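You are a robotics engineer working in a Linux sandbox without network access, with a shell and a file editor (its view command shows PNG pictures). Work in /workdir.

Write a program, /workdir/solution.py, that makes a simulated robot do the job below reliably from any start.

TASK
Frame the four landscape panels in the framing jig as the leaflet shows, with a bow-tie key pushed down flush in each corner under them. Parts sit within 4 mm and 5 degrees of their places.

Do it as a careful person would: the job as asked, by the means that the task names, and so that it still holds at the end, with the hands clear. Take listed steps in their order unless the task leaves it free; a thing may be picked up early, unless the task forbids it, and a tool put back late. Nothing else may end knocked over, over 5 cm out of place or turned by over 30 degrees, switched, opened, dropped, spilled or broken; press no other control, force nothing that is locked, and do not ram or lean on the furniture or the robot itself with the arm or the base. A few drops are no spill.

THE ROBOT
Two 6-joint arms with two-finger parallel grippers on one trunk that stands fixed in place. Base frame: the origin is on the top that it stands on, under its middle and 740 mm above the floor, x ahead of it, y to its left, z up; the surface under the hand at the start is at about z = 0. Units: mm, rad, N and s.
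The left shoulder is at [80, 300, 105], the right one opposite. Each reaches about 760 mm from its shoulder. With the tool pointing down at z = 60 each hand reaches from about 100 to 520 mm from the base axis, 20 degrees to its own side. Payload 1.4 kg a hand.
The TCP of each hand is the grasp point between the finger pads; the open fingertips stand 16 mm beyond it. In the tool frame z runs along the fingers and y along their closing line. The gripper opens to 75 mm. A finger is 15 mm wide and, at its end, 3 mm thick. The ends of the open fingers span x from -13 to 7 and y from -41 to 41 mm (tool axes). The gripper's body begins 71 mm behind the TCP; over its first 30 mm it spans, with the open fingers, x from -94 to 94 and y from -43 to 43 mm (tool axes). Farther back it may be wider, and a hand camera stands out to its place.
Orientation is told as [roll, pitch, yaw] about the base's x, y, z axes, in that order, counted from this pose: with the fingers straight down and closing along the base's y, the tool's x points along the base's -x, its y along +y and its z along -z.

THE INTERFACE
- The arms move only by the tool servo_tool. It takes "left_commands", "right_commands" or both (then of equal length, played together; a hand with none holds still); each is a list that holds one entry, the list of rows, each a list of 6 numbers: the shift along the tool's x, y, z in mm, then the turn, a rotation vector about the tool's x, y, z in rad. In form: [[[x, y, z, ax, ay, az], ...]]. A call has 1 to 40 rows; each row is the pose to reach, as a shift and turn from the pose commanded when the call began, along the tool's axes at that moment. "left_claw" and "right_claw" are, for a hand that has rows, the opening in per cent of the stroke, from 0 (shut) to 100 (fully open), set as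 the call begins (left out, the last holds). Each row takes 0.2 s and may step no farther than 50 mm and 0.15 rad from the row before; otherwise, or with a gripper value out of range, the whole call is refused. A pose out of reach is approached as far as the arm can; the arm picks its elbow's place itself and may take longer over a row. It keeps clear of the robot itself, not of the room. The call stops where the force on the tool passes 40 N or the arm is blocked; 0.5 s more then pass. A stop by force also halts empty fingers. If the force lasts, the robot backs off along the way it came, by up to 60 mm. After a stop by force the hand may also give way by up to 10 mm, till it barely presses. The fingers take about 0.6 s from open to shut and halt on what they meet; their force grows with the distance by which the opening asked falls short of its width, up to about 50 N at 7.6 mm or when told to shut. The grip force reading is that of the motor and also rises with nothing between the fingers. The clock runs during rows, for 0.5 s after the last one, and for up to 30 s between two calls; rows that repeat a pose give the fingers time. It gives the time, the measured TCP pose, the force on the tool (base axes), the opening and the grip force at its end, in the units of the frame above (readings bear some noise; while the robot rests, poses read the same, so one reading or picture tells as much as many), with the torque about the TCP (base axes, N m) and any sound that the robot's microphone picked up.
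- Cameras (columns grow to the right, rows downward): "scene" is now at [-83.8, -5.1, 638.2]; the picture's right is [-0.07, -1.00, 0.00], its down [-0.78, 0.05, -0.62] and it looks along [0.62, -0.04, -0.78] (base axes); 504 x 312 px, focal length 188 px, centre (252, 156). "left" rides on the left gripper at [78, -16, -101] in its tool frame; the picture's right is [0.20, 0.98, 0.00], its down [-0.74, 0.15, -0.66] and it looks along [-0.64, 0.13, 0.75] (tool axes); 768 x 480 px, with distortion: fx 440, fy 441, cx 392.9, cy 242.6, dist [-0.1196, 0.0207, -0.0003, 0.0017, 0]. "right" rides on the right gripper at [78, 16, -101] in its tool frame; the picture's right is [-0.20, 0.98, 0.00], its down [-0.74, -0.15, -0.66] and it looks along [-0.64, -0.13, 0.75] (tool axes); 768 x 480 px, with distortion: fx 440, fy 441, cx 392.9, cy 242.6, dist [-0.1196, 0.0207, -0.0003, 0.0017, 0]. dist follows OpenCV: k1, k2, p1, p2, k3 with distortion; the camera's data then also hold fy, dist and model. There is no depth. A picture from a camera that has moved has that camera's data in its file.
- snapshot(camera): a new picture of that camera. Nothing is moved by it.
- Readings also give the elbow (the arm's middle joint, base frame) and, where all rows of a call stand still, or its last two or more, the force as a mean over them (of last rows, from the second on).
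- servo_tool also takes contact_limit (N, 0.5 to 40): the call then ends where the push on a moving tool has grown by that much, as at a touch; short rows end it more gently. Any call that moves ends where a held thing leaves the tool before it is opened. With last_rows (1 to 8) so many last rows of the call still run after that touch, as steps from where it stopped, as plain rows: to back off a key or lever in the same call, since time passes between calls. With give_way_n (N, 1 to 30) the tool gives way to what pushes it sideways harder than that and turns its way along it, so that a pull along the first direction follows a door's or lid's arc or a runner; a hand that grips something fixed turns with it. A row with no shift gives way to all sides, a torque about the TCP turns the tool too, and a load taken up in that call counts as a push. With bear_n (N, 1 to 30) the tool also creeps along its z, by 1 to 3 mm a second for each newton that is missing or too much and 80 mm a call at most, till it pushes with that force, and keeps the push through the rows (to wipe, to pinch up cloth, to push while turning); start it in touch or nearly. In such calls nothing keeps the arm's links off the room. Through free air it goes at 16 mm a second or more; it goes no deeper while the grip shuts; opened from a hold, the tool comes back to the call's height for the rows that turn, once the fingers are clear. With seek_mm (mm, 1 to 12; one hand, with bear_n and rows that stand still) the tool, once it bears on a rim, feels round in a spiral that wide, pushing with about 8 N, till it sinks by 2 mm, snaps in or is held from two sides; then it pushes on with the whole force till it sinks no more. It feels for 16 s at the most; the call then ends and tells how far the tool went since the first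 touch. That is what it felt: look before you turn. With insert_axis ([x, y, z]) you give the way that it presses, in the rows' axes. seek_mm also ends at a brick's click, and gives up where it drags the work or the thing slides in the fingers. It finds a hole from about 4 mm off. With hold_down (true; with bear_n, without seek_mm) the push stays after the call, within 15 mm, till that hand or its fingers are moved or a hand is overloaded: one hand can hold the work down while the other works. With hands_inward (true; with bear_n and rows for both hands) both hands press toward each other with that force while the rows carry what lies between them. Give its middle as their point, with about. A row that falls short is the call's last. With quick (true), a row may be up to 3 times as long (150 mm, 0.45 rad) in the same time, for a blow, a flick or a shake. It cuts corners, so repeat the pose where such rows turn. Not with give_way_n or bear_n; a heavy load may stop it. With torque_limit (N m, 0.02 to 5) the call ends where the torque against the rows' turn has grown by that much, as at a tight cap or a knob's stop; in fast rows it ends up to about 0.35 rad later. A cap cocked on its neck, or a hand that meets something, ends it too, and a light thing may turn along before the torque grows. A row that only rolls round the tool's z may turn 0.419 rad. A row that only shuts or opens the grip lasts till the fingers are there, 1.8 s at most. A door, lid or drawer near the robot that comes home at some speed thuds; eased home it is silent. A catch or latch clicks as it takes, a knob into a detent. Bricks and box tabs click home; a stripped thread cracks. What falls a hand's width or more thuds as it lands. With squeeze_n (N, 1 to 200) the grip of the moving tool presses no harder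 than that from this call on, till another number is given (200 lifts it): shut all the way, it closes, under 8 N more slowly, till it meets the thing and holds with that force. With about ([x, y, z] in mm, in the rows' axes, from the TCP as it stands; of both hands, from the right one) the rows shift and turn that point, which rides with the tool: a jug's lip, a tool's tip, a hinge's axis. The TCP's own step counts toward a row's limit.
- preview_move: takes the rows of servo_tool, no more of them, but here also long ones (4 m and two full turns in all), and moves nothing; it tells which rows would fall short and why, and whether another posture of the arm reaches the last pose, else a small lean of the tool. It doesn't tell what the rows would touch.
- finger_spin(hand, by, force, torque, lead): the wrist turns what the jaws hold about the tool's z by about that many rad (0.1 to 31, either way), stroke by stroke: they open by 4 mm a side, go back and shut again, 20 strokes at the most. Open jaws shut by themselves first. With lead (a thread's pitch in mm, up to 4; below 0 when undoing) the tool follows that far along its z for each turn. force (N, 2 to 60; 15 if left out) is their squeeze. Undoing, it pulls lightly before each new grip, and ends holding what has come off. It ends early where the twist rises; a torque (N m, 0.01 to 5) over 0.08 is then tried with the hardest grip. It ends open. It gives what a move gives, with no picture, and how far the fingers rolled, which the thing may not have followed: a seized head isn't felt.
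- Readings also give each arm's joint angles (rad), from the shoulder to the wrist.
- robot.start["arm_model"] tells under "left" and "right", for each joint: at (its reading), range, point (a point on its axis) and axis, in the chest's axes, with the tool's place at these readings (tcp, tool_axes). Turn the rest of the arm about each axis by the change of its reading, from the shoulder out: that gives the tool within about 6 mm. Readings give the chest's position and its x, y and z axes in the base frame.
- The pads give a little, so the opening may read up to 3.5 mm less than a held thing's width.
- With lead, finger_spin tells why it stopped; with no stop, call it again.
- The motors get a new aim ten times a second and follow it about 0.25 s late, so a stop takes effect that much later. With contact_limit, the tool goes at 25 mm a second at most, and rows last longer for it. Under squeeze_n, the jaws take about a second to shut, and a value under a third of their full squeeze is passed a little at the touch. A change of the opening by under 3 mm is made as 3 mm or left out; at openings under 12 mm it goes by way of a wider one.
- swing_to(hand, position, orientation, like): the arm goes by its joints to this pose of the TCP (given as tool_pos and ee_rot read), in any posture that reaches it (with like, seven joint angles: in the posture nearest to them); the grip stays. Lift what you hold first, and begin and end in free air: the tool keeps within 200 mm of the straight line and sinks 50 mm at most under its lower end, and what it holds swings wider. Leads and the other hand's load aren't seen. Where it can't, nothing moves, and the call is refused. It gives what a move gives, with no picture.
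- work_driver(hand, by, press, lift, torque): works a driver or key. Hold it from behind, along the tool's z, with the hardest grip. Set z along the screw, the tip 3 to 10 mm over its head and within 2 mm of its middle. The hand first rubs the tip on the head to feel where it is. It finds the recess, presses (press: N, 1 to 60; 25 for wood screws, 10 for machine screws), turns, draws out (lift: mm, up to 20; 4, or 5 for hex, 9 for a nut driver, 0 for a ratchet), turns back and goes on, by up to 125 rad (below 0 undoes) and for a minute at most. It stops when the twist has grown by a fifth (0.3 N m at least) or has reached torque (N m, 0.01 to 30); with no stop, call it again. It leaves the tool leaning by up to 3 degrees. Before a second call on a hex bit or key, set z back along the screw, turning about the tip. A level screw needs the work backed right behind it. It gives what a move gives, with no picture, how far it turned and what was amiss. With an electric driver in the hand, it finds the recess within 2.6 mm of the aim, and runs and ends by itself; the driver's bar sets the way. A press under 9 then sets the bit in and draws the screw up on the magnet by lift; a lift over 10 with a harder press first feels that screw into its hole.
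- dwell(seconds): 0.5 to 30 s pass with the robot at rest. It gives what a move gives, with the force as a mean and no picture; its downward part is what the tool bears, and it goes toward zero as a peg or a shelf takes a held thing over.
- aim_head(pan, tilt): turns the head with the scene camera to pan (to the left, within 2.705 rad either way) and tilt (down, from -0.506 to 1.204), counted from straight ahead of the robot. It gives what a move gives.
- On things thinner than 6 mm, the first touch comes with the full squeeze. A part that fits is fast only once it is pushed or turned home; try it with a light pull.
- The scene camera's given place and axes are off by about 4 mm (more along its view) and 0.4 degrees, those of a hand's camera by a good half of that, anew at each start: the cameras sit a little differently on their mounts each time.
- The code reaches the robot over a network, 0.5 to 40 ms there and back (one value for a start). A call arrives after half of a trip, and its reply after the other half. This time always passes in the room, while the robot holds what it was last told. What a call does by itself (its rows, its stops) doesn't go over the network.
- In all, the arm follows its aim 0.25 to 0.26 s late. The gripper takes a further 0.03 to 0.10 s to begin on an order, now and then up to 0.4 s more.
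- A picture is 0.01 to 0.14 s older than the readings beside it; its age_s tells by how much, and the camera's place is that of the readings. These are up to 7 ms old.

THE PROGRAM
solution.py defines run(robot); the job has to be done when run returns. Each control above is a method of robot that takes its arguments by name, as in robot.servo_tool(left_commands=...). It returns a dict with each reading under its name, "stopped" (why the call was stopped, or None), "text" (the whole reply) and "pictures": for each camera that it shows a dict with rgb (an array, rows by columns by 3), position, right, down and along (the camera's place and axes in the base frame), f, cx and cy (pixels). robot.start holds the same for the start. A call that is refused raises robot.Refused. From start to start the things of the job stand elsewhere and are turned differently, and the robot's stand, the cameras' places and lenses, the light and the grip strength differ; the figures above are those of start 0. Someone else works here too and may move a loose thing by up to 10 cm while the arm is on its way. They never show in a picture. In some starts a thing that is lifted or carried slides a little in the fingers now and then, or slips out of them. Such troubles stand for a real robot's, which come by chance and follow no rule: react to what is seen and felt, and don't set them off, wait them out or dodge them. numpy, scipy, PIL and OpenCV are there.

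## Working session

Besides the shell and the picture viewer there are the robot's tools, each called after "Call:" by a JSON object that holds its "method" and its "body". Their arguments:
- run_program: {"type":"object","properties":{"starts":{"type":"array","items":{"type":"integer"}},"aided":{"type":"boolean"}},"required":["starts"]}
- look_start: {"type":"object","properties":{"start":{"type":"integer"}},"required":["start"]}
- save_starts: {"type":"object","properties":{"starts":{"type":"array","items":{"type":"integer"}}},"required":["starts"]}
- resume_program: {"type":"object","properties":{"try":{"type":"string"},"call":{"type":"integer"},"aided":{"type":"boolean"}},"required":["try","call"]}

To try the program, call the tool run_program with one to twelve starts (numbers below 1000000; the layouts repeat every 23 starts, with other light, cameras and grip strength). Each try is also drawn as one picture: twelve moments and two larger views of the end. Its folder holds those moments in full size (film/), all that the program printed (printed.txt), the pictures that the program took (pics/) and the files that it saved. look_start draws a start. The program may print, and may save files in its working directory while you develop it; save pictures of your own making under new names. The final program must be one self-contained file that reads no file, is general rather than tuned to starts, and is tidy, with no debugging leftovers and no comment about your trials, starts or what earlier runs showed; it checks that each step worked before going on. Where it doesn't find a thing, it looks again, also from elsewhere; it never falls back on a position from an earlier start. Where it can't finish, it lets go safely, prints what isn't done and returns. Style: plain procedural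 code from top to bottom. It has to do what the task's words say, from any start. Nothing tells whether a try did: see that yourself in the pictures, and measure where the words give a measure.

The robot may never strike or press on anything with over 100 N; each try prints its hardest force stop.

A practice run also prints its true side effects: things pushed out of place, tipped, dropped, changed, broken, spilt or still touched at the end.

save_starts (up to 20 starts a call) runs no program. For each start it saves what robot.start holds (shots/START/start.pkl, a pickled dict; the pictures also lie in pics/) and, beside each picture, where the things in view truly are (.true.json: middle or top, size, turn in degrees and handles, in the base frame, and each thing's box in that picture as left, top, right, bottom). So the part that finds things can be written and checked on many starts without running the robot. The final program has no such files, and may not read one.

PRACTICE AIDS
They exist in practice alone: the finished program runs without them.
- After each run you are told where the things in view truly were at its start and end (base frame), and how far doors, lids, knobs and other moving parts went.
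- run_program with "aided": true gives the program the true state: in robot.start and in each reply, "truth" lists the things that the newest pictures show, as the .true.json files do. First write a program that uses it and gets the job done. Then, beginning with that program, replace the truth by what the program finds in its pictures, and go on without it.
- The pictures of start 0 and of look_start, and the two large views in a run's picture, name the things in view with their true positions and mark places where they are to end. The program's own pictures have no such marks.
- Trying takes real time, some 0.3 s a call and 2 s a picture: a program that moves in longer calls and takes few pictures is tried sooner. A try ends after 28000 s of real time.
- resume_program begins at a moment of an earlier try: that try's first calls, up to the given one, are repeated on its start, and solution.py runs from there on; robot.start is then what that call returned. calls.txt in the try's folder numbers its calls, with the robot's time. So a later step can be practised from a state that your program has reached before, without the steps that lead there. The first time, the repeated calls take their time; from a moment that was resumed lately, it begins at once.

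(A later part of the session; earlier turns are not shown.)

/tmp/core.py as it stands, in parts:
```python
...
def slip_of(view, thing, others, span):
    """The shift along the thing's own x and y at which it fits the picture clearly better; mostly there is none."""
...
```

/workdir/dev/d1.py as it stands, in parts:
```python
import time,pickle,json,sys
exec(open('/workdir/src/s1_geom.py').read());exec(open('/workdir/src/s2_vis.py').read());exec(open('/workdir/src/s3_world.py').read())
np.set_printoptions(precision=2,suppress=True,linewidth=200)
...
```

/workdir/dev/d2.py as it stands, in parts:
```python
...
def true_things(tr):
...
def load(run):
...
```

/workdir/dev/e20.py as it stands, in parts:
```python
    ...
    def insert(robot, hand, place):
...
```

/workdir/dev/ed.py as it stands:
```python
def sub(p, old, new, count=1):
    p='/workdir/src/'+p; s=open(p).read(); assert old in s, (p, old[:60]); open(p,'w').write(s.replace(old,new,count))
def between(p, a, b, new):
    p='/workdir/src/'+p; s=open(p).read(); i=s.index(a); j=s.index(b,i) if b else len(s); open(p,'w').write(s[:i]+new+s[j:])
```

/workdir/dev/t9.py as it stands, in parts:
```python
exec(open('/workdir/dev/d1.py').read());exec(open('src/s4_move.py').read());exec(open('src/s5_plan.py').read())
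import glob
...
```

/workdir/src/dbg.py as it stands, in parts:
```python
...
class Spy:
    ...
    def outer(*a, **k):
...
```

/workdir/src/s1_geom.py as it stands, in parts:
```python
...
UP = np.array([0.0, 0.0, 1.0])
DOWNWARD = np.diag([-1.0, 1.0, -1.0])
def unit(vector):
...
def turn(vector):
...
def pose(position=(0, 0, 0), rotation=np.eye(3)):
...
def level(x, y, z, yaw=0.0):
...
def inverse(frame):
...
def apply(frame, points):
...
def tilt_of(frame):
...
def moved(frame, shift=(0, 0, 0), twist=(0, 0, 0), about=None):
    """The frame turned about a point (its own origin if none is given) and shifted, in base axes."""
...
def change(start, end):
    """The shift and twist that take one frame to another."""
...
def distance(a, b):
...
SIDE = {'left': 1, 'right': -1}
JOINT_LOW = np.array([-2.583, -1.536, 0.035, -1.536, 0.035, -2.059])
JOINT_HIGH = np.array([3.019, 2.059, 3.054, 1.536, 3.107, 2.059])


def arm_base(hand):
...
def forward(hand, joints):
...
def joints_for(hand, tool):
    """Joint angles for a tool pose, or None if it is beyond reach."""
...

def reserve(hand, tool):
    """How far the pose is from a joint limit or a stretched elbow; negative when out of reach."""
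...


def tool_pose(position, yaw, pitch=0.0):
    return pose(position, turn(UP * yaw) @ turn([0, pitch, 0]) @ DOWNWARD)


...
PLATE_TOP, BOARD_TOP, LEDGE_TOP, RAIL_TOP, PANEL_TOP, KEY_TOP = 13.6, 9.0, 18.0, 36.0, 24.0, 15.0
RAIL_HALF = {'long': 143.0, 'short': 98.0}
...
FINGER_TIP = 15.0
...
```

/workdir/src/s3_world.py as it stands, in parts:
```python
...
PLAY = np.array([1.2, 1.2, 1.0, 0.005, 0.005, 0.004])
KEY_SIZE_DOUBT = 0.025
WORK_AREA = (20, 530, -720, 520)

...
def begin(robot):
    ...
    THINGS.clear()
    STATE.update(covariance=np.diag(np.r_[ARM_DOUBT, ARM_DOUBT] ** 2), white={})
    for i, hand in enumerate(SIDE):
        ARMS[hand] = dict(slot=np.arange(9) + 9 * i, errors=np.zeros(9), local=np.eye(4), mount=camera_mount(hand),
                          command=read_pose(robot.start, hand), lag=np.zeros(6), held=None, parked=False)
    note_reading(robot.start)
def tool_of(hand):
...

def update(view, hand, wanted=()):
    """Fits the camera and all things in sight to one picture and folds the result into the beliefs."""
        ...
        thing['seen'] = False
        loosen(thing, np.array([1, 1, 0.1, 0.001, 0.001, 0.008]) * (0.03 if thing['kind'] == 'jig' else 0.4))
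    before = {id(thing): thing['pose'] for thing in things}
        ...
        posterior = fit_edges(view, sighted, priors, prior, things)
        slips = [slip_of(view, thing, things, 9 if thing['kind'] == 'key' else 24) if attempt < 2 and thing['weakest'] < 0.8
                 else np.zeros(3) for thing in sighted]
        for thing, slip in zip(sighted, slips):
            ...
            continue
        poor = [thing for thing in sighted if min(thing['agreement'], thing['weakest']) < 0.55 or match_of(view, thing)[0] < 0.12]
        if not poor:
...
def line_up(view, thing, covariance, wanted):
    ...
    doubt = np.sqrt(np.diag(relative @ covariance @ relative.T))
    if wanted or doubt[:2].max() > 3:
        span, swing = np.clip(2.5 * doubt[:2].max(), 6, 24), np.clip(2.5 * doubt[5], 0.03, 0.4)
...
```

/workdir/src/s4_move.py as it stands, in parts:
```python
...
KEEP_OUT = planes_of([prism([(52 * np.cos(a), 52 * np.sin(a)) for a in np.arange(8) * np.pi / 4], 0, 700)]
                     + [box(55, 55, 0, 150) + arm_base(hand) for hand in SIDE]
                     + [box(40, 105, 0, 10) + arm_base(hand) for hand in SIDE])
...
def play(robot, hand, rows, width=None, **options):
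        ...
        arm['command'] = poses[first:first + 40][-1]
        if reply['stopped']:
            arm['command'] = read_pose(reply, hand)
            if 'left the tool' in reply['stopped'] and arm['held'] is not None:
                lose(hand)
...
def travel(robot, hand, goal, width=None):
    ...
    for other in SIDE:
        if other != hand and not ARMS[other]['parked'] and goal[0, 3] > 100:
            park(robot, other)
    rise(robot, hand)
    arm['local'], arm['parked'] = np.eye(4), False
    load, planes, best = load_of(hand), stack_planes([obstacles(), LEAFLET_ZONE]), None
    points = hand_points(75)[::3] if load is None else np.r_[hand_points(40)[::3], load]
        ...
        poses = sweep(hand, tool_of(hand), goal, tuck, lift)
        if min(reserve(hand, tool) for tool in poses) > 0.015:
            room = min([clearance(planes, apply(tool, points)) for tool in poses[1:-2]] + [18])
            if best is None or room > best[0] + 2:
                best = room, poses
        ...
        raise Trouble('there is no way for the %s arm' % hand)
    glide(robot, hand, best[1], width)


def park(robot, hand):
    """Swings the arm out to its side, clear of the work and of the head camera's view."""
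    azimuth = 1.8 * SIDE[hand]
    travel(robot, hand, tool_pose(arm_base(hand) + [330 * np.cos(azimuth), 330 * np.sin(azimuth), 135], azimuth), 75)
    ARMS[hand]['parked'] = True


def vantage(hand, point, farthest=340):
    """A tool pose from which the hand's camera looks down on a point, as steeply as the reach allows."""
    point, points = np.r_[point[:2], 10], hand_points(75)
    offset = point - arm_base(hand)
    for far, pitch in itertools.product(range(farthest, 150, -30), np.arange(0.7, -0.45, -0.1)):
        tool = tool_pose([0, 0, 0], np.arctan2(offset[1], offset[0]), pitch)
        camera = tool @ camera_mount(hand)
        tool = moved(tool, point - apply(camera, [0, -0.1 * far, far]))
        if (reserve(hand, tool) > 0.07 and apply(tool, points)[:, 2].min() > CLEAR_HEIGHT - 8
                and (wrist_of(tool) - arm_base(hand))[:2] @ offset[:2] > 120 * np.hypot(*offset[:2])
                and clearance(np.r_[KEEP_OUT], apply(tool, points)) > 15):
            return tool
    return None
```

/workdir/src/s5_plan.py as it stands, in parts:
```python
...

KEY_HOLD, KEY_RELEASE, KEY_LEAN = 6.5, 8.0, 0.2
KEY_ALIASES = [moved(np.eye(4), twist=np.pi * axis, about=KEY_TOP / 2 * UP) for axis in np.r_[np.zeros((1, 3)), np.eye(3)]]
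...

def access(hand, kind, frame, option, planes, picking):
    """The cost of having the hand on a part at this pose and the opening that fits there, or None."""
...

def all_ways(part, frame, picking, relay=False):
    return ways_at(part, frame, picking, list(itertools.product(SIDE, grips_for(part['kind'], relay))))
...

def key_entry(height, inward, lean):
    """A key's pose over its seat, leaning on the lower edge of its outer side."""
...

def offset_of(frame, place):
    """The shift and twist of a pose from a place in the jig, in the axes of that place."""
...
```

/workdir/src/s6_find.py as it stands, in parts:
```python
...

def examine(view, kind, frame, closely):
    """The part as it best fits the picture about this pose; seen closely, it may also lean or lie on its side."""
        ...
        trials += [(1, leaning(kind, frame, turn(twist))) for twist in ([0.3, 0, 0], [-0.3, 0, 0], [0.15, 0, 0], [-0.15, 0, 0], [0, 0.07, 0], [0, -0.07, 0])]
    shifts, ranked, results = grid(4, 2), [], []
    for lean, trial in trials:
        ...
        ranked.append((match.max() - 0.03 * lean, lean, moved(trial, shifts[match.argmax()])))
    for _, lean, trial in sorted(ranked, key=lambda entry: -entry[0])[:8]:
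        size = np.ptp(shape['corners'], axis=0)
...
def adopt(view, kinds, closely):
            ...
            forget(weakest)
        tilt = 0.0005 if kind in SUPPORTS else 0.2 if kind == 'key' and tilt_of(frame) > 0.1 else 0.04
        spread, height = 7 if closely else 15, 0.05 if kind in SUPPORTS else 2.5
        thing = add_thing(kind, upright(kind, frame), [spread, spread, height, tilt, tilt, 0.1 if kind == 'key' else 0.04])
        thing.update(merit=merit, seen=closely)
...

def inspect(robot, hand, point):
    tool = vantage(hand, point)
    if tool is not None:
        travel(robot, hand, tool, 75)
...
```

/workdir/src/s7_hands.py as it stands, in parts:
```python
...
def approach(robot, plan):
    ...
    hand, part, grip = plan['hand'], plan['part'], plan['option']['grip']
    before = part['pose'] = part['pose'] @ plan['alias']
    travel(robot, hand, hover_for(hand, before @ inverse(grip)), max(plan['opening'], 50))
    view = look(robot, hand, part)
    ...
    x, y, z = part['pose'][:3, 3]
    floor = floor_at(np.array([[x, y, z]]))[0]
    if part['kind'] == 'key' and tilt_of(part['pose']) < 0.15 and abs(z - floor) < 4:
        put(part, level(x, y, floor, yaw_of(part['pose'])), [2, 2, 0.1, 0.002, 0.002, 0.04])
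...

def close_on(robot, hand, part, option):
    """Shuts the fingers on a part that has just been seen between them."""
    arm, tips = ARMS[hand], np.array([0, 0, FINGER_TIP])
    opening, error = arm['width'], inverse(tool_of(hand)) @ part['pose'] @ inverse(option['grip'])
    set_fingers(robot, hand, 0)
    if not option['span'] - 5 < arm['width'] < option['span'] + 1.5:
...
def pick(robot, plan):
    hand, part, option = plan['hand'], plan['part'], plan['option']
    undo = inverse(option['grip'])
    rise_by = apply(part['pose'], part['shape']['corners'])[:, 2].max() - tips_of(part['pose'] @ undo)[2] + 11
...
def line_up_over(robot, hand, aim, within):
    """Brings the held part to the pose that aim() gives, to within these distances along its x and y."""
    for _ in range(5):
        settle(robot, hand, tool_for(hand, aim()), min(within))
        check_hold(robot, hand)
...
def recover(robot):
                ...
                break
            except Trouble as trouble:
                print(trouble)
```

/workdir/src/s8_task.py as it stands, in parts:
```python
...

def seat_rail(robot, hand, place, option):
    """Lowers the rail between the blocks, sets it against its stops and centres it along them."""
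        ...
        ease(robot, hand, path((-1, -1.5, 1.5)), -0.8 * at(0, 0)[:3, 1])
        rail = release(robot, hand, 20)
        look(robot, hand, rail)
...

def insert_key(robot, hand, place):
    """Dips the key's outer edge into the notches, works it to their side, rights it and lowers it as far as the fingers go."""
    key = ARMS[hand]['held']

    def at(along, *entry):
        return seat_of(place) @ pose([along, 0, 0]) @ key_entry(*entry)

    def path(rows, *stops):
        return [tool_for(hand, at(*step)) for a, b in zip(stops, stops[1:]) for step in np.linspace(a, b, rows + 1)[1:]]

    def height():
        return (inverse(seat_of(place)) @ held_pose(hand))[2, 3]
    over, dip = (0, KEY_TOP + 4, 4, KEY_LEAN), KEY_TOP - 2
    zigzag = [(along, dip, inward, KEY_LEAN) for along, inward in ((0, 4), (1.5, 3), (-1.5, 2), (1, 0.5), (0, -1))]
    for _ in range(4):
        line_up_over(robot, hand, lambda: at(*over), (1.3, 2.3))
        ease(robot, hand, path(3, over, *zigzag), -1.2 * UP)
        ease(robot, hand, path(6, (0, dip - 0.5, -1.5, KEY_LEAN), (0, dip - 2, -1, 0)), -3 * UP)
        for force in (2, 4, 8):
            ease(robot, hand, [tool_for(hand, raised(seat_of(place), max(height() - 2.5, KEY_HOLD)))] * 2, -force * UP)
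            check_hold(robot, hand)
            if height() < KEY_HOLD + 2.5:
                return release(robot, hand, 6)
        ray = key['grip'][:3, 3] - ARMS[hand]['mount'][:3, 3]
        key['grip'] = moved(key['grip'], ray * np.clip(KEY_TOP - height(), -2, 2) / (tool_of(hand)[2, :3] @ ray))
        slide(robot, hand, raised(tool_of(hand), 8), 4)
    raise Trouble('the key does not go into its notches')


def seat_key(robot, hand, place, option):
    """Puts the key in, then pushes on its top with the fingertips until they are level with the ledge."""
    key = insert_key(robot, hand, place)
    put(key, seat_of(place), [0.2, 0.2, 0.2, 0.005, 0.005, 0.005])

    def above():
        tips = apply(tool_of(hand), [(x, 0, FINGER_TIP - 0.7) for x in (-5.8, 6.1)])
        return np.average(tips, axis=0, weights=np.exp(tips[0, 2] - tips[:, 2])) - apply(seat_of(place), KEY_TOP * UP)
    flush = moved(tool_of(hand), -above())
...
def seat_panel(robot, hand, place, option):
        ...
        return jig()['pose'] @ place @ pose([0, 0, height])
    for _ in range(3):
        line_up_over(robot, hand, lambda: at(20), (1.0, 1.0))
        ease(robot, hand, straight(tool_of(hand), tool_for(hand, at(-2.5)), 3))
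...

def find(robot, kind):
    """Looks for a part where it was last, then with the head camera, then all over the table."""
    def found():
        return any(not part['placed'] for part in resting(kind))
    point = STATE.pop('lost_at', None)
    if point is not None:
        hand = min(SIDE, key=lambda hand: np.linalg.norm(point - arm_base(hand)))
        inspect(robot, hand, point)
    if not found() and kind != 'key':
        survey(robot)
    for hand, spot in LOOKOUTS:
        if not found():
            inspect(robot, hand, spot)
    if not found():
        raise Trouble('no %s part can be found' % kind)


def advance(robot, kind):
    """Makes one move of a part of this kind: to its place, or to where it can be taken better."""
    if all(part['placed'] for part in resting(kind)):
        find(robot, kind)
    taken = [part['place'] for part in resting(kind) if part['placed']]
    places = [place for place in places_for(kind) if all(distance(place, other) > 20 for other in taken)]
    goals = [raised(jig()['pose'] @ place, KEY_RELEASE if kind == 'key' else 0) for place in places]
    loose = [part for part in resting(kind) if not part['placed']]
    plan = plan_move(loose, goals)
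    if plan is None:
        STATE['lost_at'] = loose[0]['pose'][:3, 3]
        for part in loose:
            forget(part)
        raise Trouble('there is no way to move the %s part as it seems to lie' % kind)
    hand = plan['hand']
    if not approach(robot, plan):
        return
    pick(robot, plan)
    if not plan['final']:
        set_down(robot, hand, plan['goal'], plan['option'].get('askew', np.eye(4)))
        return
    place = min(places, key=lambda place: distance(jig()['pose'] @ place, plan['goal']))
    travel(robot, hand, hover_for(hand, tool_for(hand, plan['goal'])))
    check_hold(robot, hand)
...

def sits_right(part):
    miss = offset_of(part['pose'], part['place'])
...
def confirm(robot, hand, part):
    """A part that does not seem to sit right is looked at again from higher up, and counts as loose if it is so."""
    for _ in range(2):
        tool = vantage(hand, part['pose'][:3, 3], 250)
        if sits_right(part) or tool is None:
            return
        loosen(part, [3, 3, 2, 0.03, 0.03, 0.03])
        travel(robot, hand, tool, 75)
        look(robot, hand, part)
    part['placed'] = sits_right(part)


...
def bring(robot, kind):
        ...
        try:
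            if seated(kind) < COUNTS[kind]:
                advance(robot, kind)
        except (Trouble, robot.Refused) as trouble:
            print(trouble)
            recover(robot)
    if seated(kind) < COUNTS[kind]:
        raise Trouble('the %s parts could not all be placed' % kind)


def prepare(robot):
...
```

View /workdir/pics/m1.png

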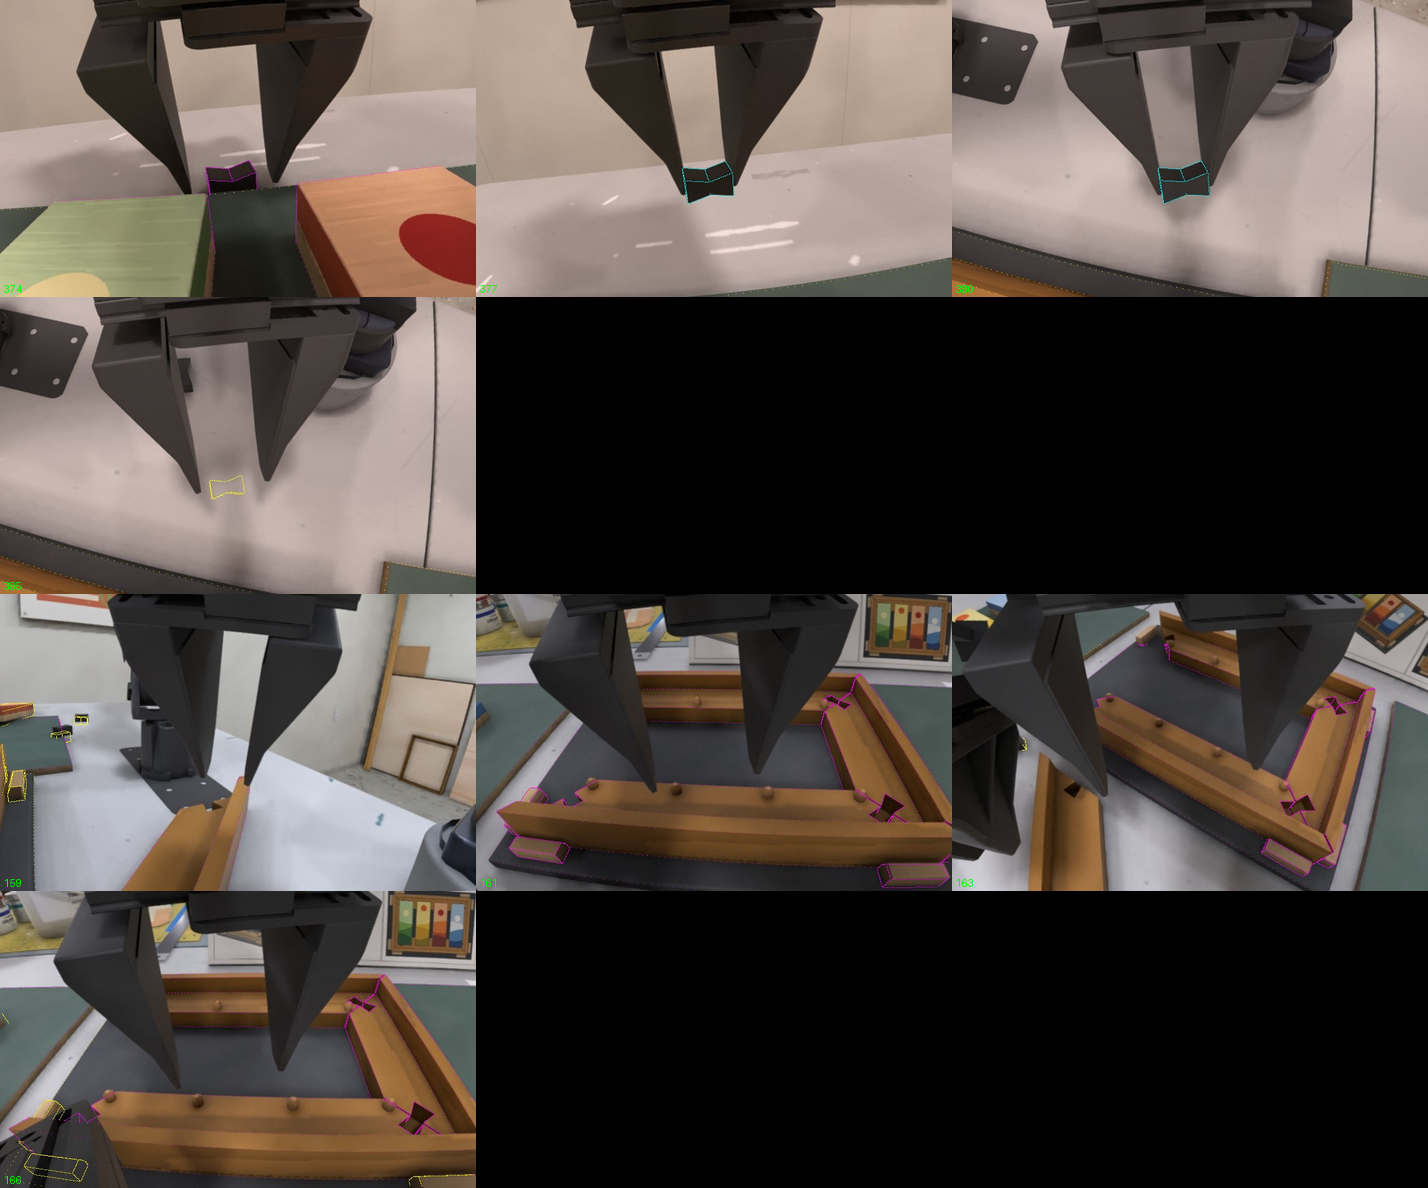

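```bash
cd /workdir && cat > /tmp/e3.py <<'EOF'
exec(open('/workdir/dev/ed.py').read())
# ---- self collision
sub('s1_geom.py',"""JOINT_HIGH = np.array([3.019, 2.059, 3.054, 1.536, 3.107, 2.059])
""","""JOINT_HIGH = np.array([3.019, 2.059, 3.054, 1.536, 3.107, 2.059])
HAND_BALLS = np.array([[-2, 19, 11], [-18, 0, -57], [79, -19, -135]]), np.array([48, 86, 62])
""")
between('s1_geom.py','def reserve','def tool_pose','''def gap_to_line(points, start, span):
    share = np.clip((points - start) @ span / np.dot(span, span), 0, 1)
    return np.linalg.norm(points - start - np.outer(share, span), axis=1)


def reserve(hand, tool):
    """How far the pose is from a joint limit, a stretched elbow or the hand meeting its own arm; negative when out of reach."""
    joints = joints_for(hand, tool)
    if joints is None:
        return -1.0
    centres = (apply(tool, HAND_BALLS[0] * [1, SIDE[hand], 1]) - arm_base(hand)) @ turn(-UP * SIDE[hand] * joints[0])
    upper_arm = [264 * np.sin(joints[1]), 0, 264 * np.cos(joints[1])]
    gaps = np.minimum(gap_to_line(centres, [0, 0, -50], [35, 0, 139]), gap_to_line(centres, [20, 0, 105], upper_arm) - 9)
    return min((joints - JOINT_LOW).min(), (JOINT_HIGH - joints).min(), (joints[2] - 0.45) / 2, (gaps - HAND_BALLS[1]).min() / 120 + 0.02)


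''')
sub('s4_move.py',"[box(55, 55, 0, 150) + arm_base(hand)","[box(42, 42, 0, 120) + arm_base(hand)")
sub('s4_move.py',"""        if reply['stopped']:
            arm['command'] = read_pose(reply, hand)
""","""        if any('hand out of reach' in name for name in reply):
            arm['command'], arm['adrift'] = read_pose(reply, hand), True
            raise Trouble('the %s arm fell short of a pose' % hand)
        if reply['stopped']:
            arm['command'], arm['adrift'] = read_pose(reply, hand), False
""")
sub('s4_move.py',"""        if other != hand and not ARMS[other]['parked'] and goal[0, 3] > 100:
            park(robot, other)
    rise(robot, hand)
    arm['local'], arm['parked'] = np.eye(4), False
""","""        if other != hand and not ARMS[other]['parked'] and distance(goal, parking_pose(hand)) > 1:
            park(robot, other)
    rise(robot, hand)
    arm['local'], arm['parked'] = np.eye(4), False
""")
sub('s4_move.py',"""    glide(robot, hand, best[1], width)


def park(robot, hand):
    \"\"\"Swings the arm out to its side, clear of the work and of the head camera's view.\"\"\"
    azimuth = 1.8 * SIDE[hand]
    travel(robot, hand, tool_pose(arm_base(hand) + [330 * np.cos(azimuth), 330 * np.sin(azimuth), 135], azimuth), 75)
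""","""    glide(robot, hand, best[1], width)
    if arm['adrift']:
        regain_command(robot, hand)


def regain_command(robot, hand):
    \"\"\"After a move that fell short the commanded pose is not known, so it is set anew where the hand is.\"\"\"
    arm = ARMS[hand]
    tool = forward(hand, arm['joints'])
    angles = Rotation.from_matrix(tool[:3, :3] @ DOWNWARD).as_euler('xyz')
    note_reading(robot.swing_to(hand=hand, position=tool[:3, 3].tolist(), orientation=angles.tolist(),
                                like=np.insert(arm['joints'], 2, 0).tolist()))
    arm.update(command=tool, adrift=False, lag=np.zeros(6))


def parking_pose(hand):
    azimuth = 1.8 * SIDE[hand]
    return tool_pose(arm_base(hand) + [330 * np.cos(azimuth), 330 * np.sin(azimuth), 135], azimuth)


def park(robot, hand):
    \"\"\"Swings the arm out to its side, clear of the work and of the head camera's view.\"\"\"
    travel(robot, hand, parking_pose(hand), None if ARMS[hand]['held'] else 75)
""")
sub('s4_move.py',"""        if min(reserve(hand, tool) for tool in poses) > 0.015:
            room = min([clearance(planes, apply(tool, points)) for tool in poses[1:-2]] + [18])
""","""        margins = [reserve(hand, tool) for tool in poses]
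        if min(margins) > min(0.015, margins[0]) - 1e-6:
            room = min([clearance(planes, apply(tool, points)) for tool in poses[1:-2]] + [18, 150 * min(margins[2:-2], default=1)])
""")
sub('s4_move.py',"""def vantage(hand, point, farthest=340):
    \"\"\"A tool pose from which the hand's camera looks down on a point, as steeply as the reach allows.\"\"\"""","""def vantage(hand, point, farthest=340, aside=0.0):
    \"\"\"A tool pose from which the hand's camera looks down on a point, as steeply as the reach allows.\"\"\"""")
sub('s4_move.py',"np.arctan2(offset[1], offset[0]), pitch)\n        camera","np.arctan2(offset[1], offset[0]) + aside, pitch)\n        camera")
sub('s4_move.py',"if (reserve(hand, tool) > 0.07 and","if (reserve(hand, tool) > 0.12 and")
sub('s3_world.py',"held=None, parked=False)","held=None, parked=False, adrift=False)")
sub('s3_world.py',"white={})","white={}, failed=[], daring=0, surveyed=False)")
# ---- anchoring
sub('s3_world.py',"""        loosen(thing, np.array([1, 1, 0.1, 0.001, 0.001, 0.008]) * (0.03 if thing['kind'] == 'jig' else 0.4))""",
"""        loosen(thing, DRIFT * (0.03 if thing['kind'] == 'jig' else 0.12 if thing['placed'] else 0.4))""")
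sub('s3_world.py',"KEY_SIZE_DOUBT = 0.025\n","DRIFT = np.array([1, 1, 0.1, 0.001, 0.001, 0.008])\nKEY_SIZE_DOUBT = 0.025\n")
sub('s3_world.py',"""slips = [slip_of(view, thing, things, 9 if thing['kind'] == 'key' else 24) if attempt < 2 and thing['weakest'] < 0.8
                 else np.zeros(3) for thing in sighted]""","""slips = [slip_of(view, thing, things, 9 if thing['kind'] == 'key' else 24)
                 if attempt < 2 and thing['weakest'] < 0.8 and not anchored(thing) else np.zeros(3) for thing in sighted]""")
sub('s3_world.py',"""poor = [thing for thing in sighted if min(thing['agreement'], thing['weakest']) < 0.55 or match_of(view, thing)[0] < 0.12]""",
"""poor = [thing for thing in sighted if thing['agreement'] < 0.55 or thing['weakest'] < (0.3 if anchored(thing) else 0.55)
                or match_of(view, thing)[0] < 0.12]""")
sub('s3_world.py',"def update(view, hand","""def anchored(thing):
    \"\"\"The jig, once it is known, and what is seated in it do not go anywhere.\"\"\"
    return thing['placed'] or thing['kind'] == 'jig' and STATE['surveyed']


def update(view, hand""")
sub('s3_world.py',"    if wanted or doubt[:2].max() > 3:","    if wanted and not anchored(thing) or doubt[:2].max() > 3:")
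# ---- planning
between('s5_plan.py','def access','def all_ways','''def shun(hand, tool):
    \"\"\"Notes a pose of the hand at which something went wrong, so that the next try is made another way.\"\"\"
    STATE['failed'].append((hand, tool))


def access(hand, kind, frame, option, planes, picking):
    \"\"\"The cost of having the hand on a part at this pose and the opening that fits there, or None.\"\"\"
    tool, daring = frame @ inverse(option['grip']), min(STATE['daring'], 3)
    margin = reserve(hand, tool) if tool[2, 2] < -0.75 else -1
    if margin < 0.1 - 0.03 * daring:
        return None
    hover = hover_over(hand, tool, option.setdefault('load', load_points(kind, option['grip'])))
    if hover is None:
        return None
    lean = np.linalg.norm(change(tool, hover)[3:])
    cost = (15 if kind in RAIL_HALF else 3) * lean + 8 * max(0.25 - min(margin, reserve(hand, hover)), 0)
    cost += sum(2.5 * np.exp(-((change(tool, other) / [25, 25, 25, 0.3, 0.3, 0.3]) ** 2).sum()) for own, other in STATE['failed'] if own == hand)
    for spare in (18, 12, 7) if picking else (7,):
        points = apply(tool, hand_points(option['span'] + spare))
        room = min(clearance(planes, points), clearance(planes, points + 15 * UP))
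        if room > (1.5 if picking else -0.5) - daring:
            return cost + picking * (18 - spare) / 8 + 2 * (clearance(LEAFLET_ZONE, points) < 5), option['span'] + spare
    return None


def aliases_for(kind, frame, grip):
    \"\"\"Poses in its own frame that a part may be taken as having, each with a cost.

    A key is alike when turned over, and a part that leans is partly righted by the closing fingers.\"\"\"
    for alias in KEY_ALIASES if kind == 'key' else [np.eye(4)]:
        tool = frame @ alias @ inverse(grip)
        roll = np.arctan2(tool[2, 1], -tool[2, 2])
        yield alias, abs(roll)
        if 0.08 < abs(roll) < 0.9 and kind not in PANEL_ORDER:
            twist = np.clip(roll, -0.35, 0.35)
            yield alias @ inverse(grip) @ moved(np.eye(4), twist=[twist, 0, 0], about=(FINGER_TIP - 5) * UP) @ grip, abs(roll) + 2 * abs(twist)


def ways_at(part, frame, picking, among):
    \"\"\"Those of these hands and grips that can take the part from this pose, or leave it there.\"\"\"
    planes, kind, ways = obstacles(part), part['kind'], []
    for hand, option in among:
        for alias, cost in aliases_for(kind, frame, option['grip']) if picking else [(option.get('askew', np.eye(4)), 0)]:
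            result = access(hand, kind, frame @ alias, option, planes, picking)
            if result is not None and kind == 'key' and not picking and frame[2, 3] > PLATE_TOP + 5:
                entry = frame @ pose([0, 0, -KEY_RELEASE]) @ key_entry(side_of(inverse(jig()['pose']) @ frame), 0, KEY_TOP - 1, 1)
                result = access(hand, kind, entry, option, planes, False) and result
            if result is not None:
                ways.append(dict(hand=hand, option=option, alias=alias, cost=result[0] + cost + option['cost'] / 2, opening=result[1]))
    return sorted(ways, key=lambda way: way['cost'])


''')
between('s5_plan.py','def key_entry','def offset_of','''def side_of(place):
    \"\"\"Which end of a key, along its x, lies in the long rail.\"\"\"
    return np.sign(place[0, 3] * place[1, 3])


def key_entry(side, outward, height, lean):
    \"\"\"A key's pose over its seat, leaning by this share on the lower outer corner of one end, moved toward that corner.\"\"\"
    corner = np.array([12 * side, -7, 0])
    return pose(corner + [side * outward, -outward, height], turn(lean * KEY_LEAN * [1, side, 0])) @ pose(-corner)


''')
sub('s5_plan.py',"KEY_HOLD, KEY_RELEASE, KEY_LEAN = 6.5, 8.0, 0.2","KEY_HOLD, KEY_RELEASE, KEY_LEAN = 6.5, 8.0, np.array([0.2, 0.11, 0])")
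# ---- finding keys
between('s6_find.py','def examine','    shifts, ranked','''def key_poses(view, frame):
    \"\"\"How a key that shows at this spot can lie: flat on any face, or leaning over the edge of a board.\"\"\"
    eye, middle, corners = view['pose'][:3, 3], apply(frame, KEY_TOP / 2 * UP), SHAPES['key']['corners'] - KEY_TOP / 2 * UP

    def along_ray(height):
        return eye + (middle - eye) * (height - eye[2]) / (middle[2] - eye[2])
    leans, trials = [np.zeros(3)], []
    for board in resting('board'):
        local = apply(inverse(board['pose']), along_ray(12.5))[:2]
        beyond = abs(local) - board['shape']['corners'].max(0)[:2]
        if -5 < beyond.max() < 15:
            outward = board['pose'][:3, beyond.argmax()] * np.sign(local[beyond.argmax()])
            leans += [np.cross(UP, outward) * angle for angle in (0.45, 0.72)]
    for lean, face, yaw in itertools.product(leans, np.pi / 2 * np.eye(3)[[2, 0, 1]], np.arange(12) * np.pi / 12):
        rotation = turn(lean) @ turn(UP * yaw) @ turn(face)
        for floor in [0] if lean.any() else [0, BOARD_TOP, PLATE_TOP]:
            centre = along_ray(floor - (corners @ rotation.T)[:, 2].min())
            under, near = (floor_at(centre + size * corners @ rotation.T).max() for size in (0.7, 0.4))
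            if (not face[1] if lean.any() else under < floor + 1 and near > floor - 1):
                trials.append((int(lean.any()), pose(centre, rotation) @ pose(-KEY_TOP / 2 * UP)))
    return trials or [(0, frame)]


def examine(view, kind, frame, closely):
    \"\"\"The part as it best fits the picture about this pose; seen closely, it may also lean or lie on its side.\"\"\"
    shape, trials = SHAPES[kind], [(0, frame)]
    if closely and kind == 'key':
        trials = key_poses(view, frame)
    elif closely and kind in RAIL_HALF:
        trials += [(1, leaning(kind, frame, turn(twist))) for twist in ([0.3, 0, 0], [-0.3, 0, 0], [0.15, 0, 0], [-0.15, 0, 0], [0, 0.07, 0], [0, -0.07, 0])]
''')
sub('s6_find.py',"key=lambda entry: -entry[0])[:8]:","key=lambda entry: -entry[0])[:10]:")
sub('s6_find.py',"""        tilt = 0.0005 if kind in SUPPORTS else 0.2 if kind == 'key' and tilt_of(frame) > 0.1 else 0.04
        spread, height = 7 if closely else 15, 0.05 if kind in SUPPORTS else 2.5
""","""        tilt = 0.0005 if kind in SUPPORTS else 0.15 if kind == 'key' and abs(frame[2, :3]).max() < 0.99 else 0.04
        spread, height = 7 if closely else 15, 0.05 if kind in SUPPORTS else 1.0 if kind == 'key' else 2.5
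""")
sub('s6_find.py',"""def inspect(robot, hand, point):
    tool = vantage(hand, point)
""","""def inspect(robot, hand, point, farthest=340, aside=0.0):
    tool = vantage(hand, point, farthest, aside)
""")
# ---- hands
sub('s7_hands.py',"""    before = part['pose'] = part['pose'] @ plan['alias']
    travel(robot, hand, hover_for(hand, before @ inverse(grip)), max(plan['opening'], 50))""","""    before = part['pose']
    travel(robot, hand, hover_for(hand, before @ plan['alias'] @ inverse(grip)), max(plan['opening'], 50))""")
sub('s7_hands.py',"""    floor = floor_at(np.array([[x, y, z]]))[0]
""","""    floor = min(floor_at(apply(part['pose'], part['shape']['corners'])), key=lambda height: abs(height - z))
""")
sub('s7_hands.py',"def close_on(robot, hand, part, option):","def close_on(robot, hand, part, option, alias=np.eye(4)):")
sub('s7_hands.py',"@ part['pose'] @ inverse(option['grip'])\n    set_fingers","@ part['pose'] @ alias @ inverse(option['grip'])\n    set_fingers")
sub('s7_hands.py',"    undo = inverse(option['grip'])","    undo = plan['alias'] @ inverse(option['grip'])")
sub('s7_hands.py',"    close_on(robot, hand, part, option)\n    rise","    close_on(robot, hand, part, option, plan['alias'])\n    rise")
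sub('s7_hands.py',"    for _ in range(5):\n        settle(robot, hand, tool_for(hand, aim()), min(within))","    for _ in range(3):\n        settle(robot, hand, tool_for(hand, aim()), min(within))")
sub('s7_hands.py',"            except Trouble as trouble:","            except (Trouble, robot.Refused) as trouble:")
# ---- rails
between('s8_task.py','def seat_rail',"        rail = release(robot, hand, 20)",'''def jostled():
    \"\"\"Work on the frame may have shifted the rails between their blocks.\"\"\"
    for rail in resting(*RAIL_HALF):
        loosen(rail, DRIFT * 0.8 * rail['placed'])


def seat_rail(robot, hand, place, option):
    \"\"\"Lowers the rail between the blocks, sets it against its stops and centres it along them.

    A long rail comes down well inside the blocks. A short one comes down outside the long rails and is drawn in to their mitres.\"\"\"
    kind = ARMS[hand]['held']['kind']

    def at(along, inward, height):
        return jig()['pose'] @ place @ pose([along, inward, height])

    def path(step, *stops):
        tools = [tool_of(hand)] + [tool_for(hand, at(*stop)) for stop in stops]
        return [tool for a, b in zip(tools, tools[1:]) for tool in straight(a, b, step)]
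    start, top = (4, 22) if kind == 'long' else (-4, 44)
    for attempt in range(3):
        inward, swing = (4 if kind == 'long' else 1) + 2.5 * attempt, 2.5 * attempt
        line_up_over(robot, hand, lambda: at(0, start, top), (1.4, 1.7))
        glide(robot, hand, path(7, (0, start, 17)))
        ease(robot, hand, path(2.5, (0, inward, 15), (swing, inward, 11), (-swing, inward, 7), (0, inward, 1.5)), -1.5 * UP)
        jostled()
        check_hold(robot, hand)
        height = offset_of(held_pose(hand), place)[2]
        if height < 5:
            break
        start -= 2.5 * (height > 15.5)
        slide(robot, hand, raised(tool_of(hand), max(top - height, 3)), 7)
    else:
        raise Trouble('the %s rail does not go down between the blocks' % kind)
    for _ in range(4):
        ease(robot, hand, path(1.5, (0, -1, 1.5)), -0.8 * at(0, 0, 0)[:3, 1])
        ease(robot, hand, path(1.5, (0, -1, -1.5)), -0.8 * at(0, 0, 0)[:3, 1])
        jostled()
''')
between('s8_task.py','def insert_key','def seat_key','''def insert_key(robot, hand, place):
    \"\"\"Dips one corner of the key into the long rail's notch, slides it into the notch's corner, rights it and lowers it.\"\"\"
    key, side = ARMS[hand]['held'], side_of(place)

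    def at(*entry):
        return seat_of(place) @ key_entry(side, *entry)

    def path(rows, start, end):
        return [tool_for(hand, at(*step)) for step in np.linspace(start, end, rows + 1)[1:]]

    def height():
        return (inverse(seat_of(place)) @ held_pose(hand))[2, 3]
    outward = seat_of(place)[:3, :3] @ unit([side, -1, 0])
    for inset in (3, 2, 4, 3):
        over, dipped = (-inset, KEY_TOP + 3, 1), (-inset, KEY_TOP - 2.5, 1)
        cornered, righted = (1, KEY_TOP - 2.5, 1), (0.5, KEY_TOP - 4.5, 0)
        line_up_over(robot, hand, lambda: at(*over), (1.3, 1.5))
        ease(robot, hand, path(4, over, dipped), -1.2 * UP)
        ease(robot, hand, path(4, dipped, cornered), 2 * outward - 1.2 * UP)
        ease(robot, hand, path(7, cornered, righted), outward - 3 * UP)
        jostled()
        for force, swing in ((2, 0), (4, 2), (8, 3)):
            low = max(height() - 2.5, KEY_HOLD)
            stops = [seat_of(place) @ pose([0, swing * step, low]) for step in (1, 1, -1, -1, 0, 0)[-6 if swing else -2:]]
            ease(robot, hand, [tool_for(hand, stop) for stop in stops], -force * UP)
            check_hold(robot, hand)
            if height() < KEY_HOLD + 2.5:
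                return release(robot, hand, 6)
            if height() > KEY_TOP - 3 and swing:
                break
        ray = key['grip'][:3, 3] - ARMS[hand]['mount'][:3, 3]
        key['grip'] = moved(key['grip'], ray * np.clip(KEY_TOP - height(), -2, 2) / (tool_of(hand)[2, :3] @ ray))
        slide(robot, hand, raised(tool_of(hand), 8), 4)
    raise Trouble('the key does not go into its notches')


''')
between('s8_task.py','def find','def sits_right','''def find(robot, kind):
    \"\"\"Looks for a part where it was last, then with the head camera, then all over the table, each time from another side.\"\"\"
    def found():
        return any(not part['placed'] for part in resting(kind))
    STATE['searches'] = STATE.get('searches', 0) + 1
    point, aside = STATE.pop('lost_at', None), (0.6, 0, -0.6)[STATE['searches'] % 3]
    for hand in [] if point is None else sorted(SIDE, key=lambda hand: np.linalg.norm(point - arm_base(hand))):
        if not found():
            inspect(robot, hand, point, 280, aside)
    if not found() and kind != 'key':
        survey(robot)
    for hand, spot in LOOKOUTS:
        if not found():
            inspect(robot, hand, spot, 340, aside)
    if not found():
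        raise Trouble('no %s part can be found' % kind)


def advance(robot, kind):
    \"\"\"Makes one move of a part of this kind: to its place, or to where it can be taken better.\"\"\"
    if all(part['placed'] for part in resting(kind)):
        find(robot, kind)
    taken = [part['place'] for part in resting(kind) if part['placed']]
    places = [place for place in places_for(kind) if all(distance(place, other) > 20 for other in taken)]
    goals = [raised(jig()['pose'] @ place, KEY_RELEASE if kind == 'key' else 0) for place in places]
    loose = [part for part in resting(kind) if not part['placed']]
    plan = plan_move(loose, goals)
    if plan is None:
        STATE['lost_at'], STATE['daring'] = loose[0]['pose'][:3, 3], STATE['daring'] + 1
        for part in loose:
            forget(part)
        raise Trouble('there is no way to move the %s part as it seems to lie' % kind)
    hand, undo = plan['hand'], inverse(plan['option']['grip'])
    STATE['aim'] = hand, plan['part']['pose'] @ plan['alias'] @ undo
    if not approach(robot, plan):
        return
    pick(robot, plan)
    askew = plan['option'].get('askew', np.eye(4))
    STATE.update(aim=(hand, plan['goal'] @ askew @ undo), daring=0)
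    if not plan['final']:
        set_down(robot, hand, plan['goal'], askew)
        return
    place = min(places, key=lambda place: distance(jig()['pose'] @ place, plan['goal']))
    travel(robot, hand, hover_for(hand, tool_for(hand, plan['goal'])))
    check_hold(robot, hand)
    part = (seat_rail if kind in RAIL_HALF else seat_key if kind == 'key' else seat_panel)(robot, hand, place, plan['option'])
    part['placed'], part['place'] = True, place
    rise(robot, hand)
    set_fingers(robot, hand, 75)
    look(robot, hand, part)
    if kind != 'key':
        confirm(robot, hand, part)


''')
sub('s8_task.py',"""        try:
            if seated(kind) < COUNTS[kind]:
                advance(robot, kind)
        except (Trouble, robot.Refused) as trouble:
            print(trouble)
""","""        STATE['aim'] = None
        try:
            if seated(kind) < COUNTS[kind]:
                advance(robot, kind)
        except (Trouble, robot.Refused) as trouble:
            print(trouble)
            STATE['failed'] += [STATE['aim']] if STATE['aim'] else []
""")
between('s5_plan.py','def shun','def access','')
sub('s8_task.py',"""            recover(robot)


def run""","""            recover(robot)
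    STATE['surveyed'] = True


def run""")
sub('s8_task.py',"""        loosen(part, [3, 3, 2, 0.03, 0.03, 0.03])
        travel(robot, hand, tool, 75)
        look(robot, hand, part)
    part['placed'] = sits_right(part)""","""        loosen(part, [3, 3, 2, 0.03, 0.03, 0.03])
        part['placed'] = False
        travel(robot, hand, tool, 75)
        look(robot, hand, part)
        part['placed'] = sits_right(part)""")
sub('s8_task.py',"""    for _ in range(2):
        tool = vantage(hand, part['pose'][:3, 3], 250)""","""    for aside in (0, 0.6):
        tool = vantage(hand, part['pose'][:3, 3], 280, aside)""")
EOF
python3 /tmp/e3.py && ./build.sh && cat > dev/t35.py <<'EOF'
exec(open('/workdir/dev/d2.py').read())
# offline plans on true poses
import time
def world(s):
    st=pickle.load(open(f'/workdir/shots/{s}/start.pkl','rb'))
    class R: start=st
    begin(R); d={}
    for c in ['scene','left','right']:
        for t in json.load(open(f'/workdir/shots/{s}/pics/000_{c}.true.json'))['things']: d[(t['name'],tuple(t['centre']))]=t
    ts=true_things(list(d.values()))
    for t in ts:
        if t['kind']=='board' : t['pose']=t['pose']@level(0,0,0,0); t['pose'][2,3]=0
    for t in sorted(ts,key=lambda t:t['kind']!='board'):
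        P=t['pose']; h=SHAPES[t['kind']]['corners'][:,2].max()/2; c=P[:3,3]+h*UP
        if t['kind']=='key' and (10<c[2]<15): t['tilt']=t['tilt'] or 40
        if 2<t['tilt']<80:
            b=min(resting('board'),key=lambda b:distance(b['pose'],P));l=apply(inverse(b['pose']),c)[:2];be=abs(l)-b['shape']['corners'].max(0)[:2]
            n=b['pose'][:3,be.argmax()]*np.sign(l[be.argmax()]);P=moved(P,twist=np.cross(UP,n)*np.radians(t['tilt']),about=c)
        elif 80<t['tilt']<100: P=moved(P,twist=P[:3,0]*np.pi/2,about=c)
        add_thing(t['kind'],P,np.ones(6)).update(tilt=t['tilt'],seen=True,merit=1)
if __name__=='__main__':
  for s in map(int,sys.argv[1:]):
    world(s);out=[];t0=time.time()
    for kind in ORDER:
        for k in range(12):
            loose=[p for p in resting(kind) if not p['placed']]
            if not loose: break
            taken=[p['place'] for p in resting(kind) if p['placed']]
            places=[p for p in places_for(kind) if all(distance(p,o)>20 for o in taken)]
            goals=[raised(jig()['pose']@p,KEY_RELEASE if kind=='key' else 0) for p in places]
            plan=plan_move(loose,goals)
            if plan is None:
                STATE['daring']+=1
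                if STATE['daring']>3:
                    out.append('NOWAY:'+str([(p['kind'],p['pose'][:2,3].round().tolist(),p['tilt']) for p in loose]));STATE['daring']=0
                    for p in loose: forget(p)
                continue
            p=plan['part'];tool=p['pose']@plan['alias']@inverse(plan['option']['grip'])
            if plan['cost']>2 or STATE['daring']: out.append('%s(%.0f,%.0f,t%d)%s%s c%.1f r%.2f%s'%(kind[:2],*p['pose'][:2,3],p['tilt'],plan['hand'][0].upper(),'' if plan['final'] else '>(%.0f,%.0f)'%tuple(plan['goal'][:2,3]),plan['cost'],reserve(plan['hand'],tool),' D%d'%STATE['daring'] if STATE['daring'] else ''))
            STATE['daring']=0;p['pose']=plan['goal'];p['tilt']=0
            if plan['final']:
                p['placed']=True;p['place']=min(places,key=lambda q:distance(jig()['pose']@q,plan['goal']));p['pose']=jig()['pose']@p['place']
    print(s,'%.0fs'%(time.time()-t0),' | '.join(out),flush=True)
EOF
(python3 dev/t35.py 0 1 2 3 4 5 6 7 8 9 10 11 > /tmp/a.txt 2>&1 & python3 dev/t35.py 12 13 14 15 16 17 18 19 20 21 22 > /tmp/b.txt 2>&1; wait); cat /tmp/a.txt /tmp/b.txt | cut -c1-330
```

```text
2041 solution.py
0 3s sh(426,-547,t0)R c3.3 r0.28 | NOWAY:[('key', [167.0, 295.0], 44)] | or(246,-591,t0)R c2.2 r0.43
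1 4s sh(452,-562,t0)R c2.9 r0.12 | ke(200,304,t0)L>(135,0) c5.3 r0.26 | bl(347,236,t0)R c4.2 r0.15
2 3s bl(342,284,t0)L>(110,0) c3.1 r0.59
3 3s sh(444,-585,t0)R c3.4 r0.13 | bl(350,210,t0)R c2.1 r0.13
4 4s sh(433,-521,t0)R c2.3 r0.12 | ke(180,328,t0)L>(160,0) c6.1 r0.25 | bl(332,228,t0)R c2.5 r0.18
5 5s sh(410,-547,t0)R c2.6 r0.11 | or(214,-608,t0)R>(110,-125) c3.7 r0.62 | bl(333,265,t0)R c4.0 r0.17
6 11s sh(454,-529,t0)R c2.5 r0.15 | ke(169,305,t0)L>(135,0) c4.8 r0.11 | ke(141,-625,t0)R>(110,0) c5.3 r0.56 | or(274,-555,t0)R>(110,-125) c3.7 r0.48 | bl(350,210,t0)R c2.1 r0.13
7 5s ke(346,-583,t42)R c3.6 r0.16 | ke(187,344,t0)L>(110,0) c5.7 r0.19 | bl(350,264,t0)L>(110,0) c3.1 r0.59
8 6s sh(484,279,t9)L>(135,-75) c4.0 r0.48 | bl(350,231,t0)R c2.8 r0.13
9 3s ke(158,-475,t43)R c2.5 r0.23 | ke(165,306,t0)R>(160,0) c5.9 r0.18 | bl(350,210,t0)R c2.1 r0.13
10 4s sh(481,278,t11)L c2.7 r0.19 | ke(143,296,t0)R c2.3 r0.05 D3 | bl(350,260,t0)L>(110,0) c3.1 r0.58
11 2s sh(428,-478,t0)R c2.3 r0.21 | ke(178,-365,t0)R c3.4 r0.05 D2 | or(216,-424,t0)R c3.4 r0.46
12 3s sh(475,302,t19)L c3.0 r0.30 | ke(167,300,t0)R c2.4 r0.10 | bl(350,260,t0)L>(110,0) c3.1 r0.58
13 7s ke(285,-587,t90)R>(110,-25) c6.1 r0.79 | NOWAY:[('key', [159.0, 301.0], 38)] | bl(350,260,t0)L>(110,0) c3.1 r0.58
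14 6s sh(429,238,t0)L>(110,100) c3.7 r0.41 | ke(207,224,t0)R c2.0 r0.28 | ke(98,-14,t0)R>(160,0) c5.0 r0.59 | bl(346,230,t0)R c2.7 r0.15
15 4s sh(418,-527,t0)R c2.2 r0.11 | ke(90,10,t0)R c0.4 r0.51 D2 | bl(350,210,t0)R c2.1 r0.13
16 4s sh(422,233,t0)L>(110,100) c3.5 r0.43 | bl(339,222,t0)R c2.2 r0.21
17 4s sh(496,-551,t4)R>(110,-125) c6.0 r0.54 | bl(350,210,t0)R c2.1 r0.13
18 1s sh(445,-505,t0)R c3.5 r0.11
19 3s sh(433,-520,t0)R c2.3 r0.11 | NOWAY:[('key', [140.0, 270.0], 0)] | bl(350,210,t0)R c2.1 r0.13
20 3s sh(419,-528,t0)R c2.2 r0.11 | bl(350,210,t0)R c2.1 r0.13
21 6s sh(436,-547,t0)R c2.7 r0.10 | or(277,-573,t0)R>(110,-125) c3.7 r0.59 | bl(350,210,t0)R c2.1 r0.13
22 3s bl(346,273,t0)L>(110,0) c3.1 r0.59
```

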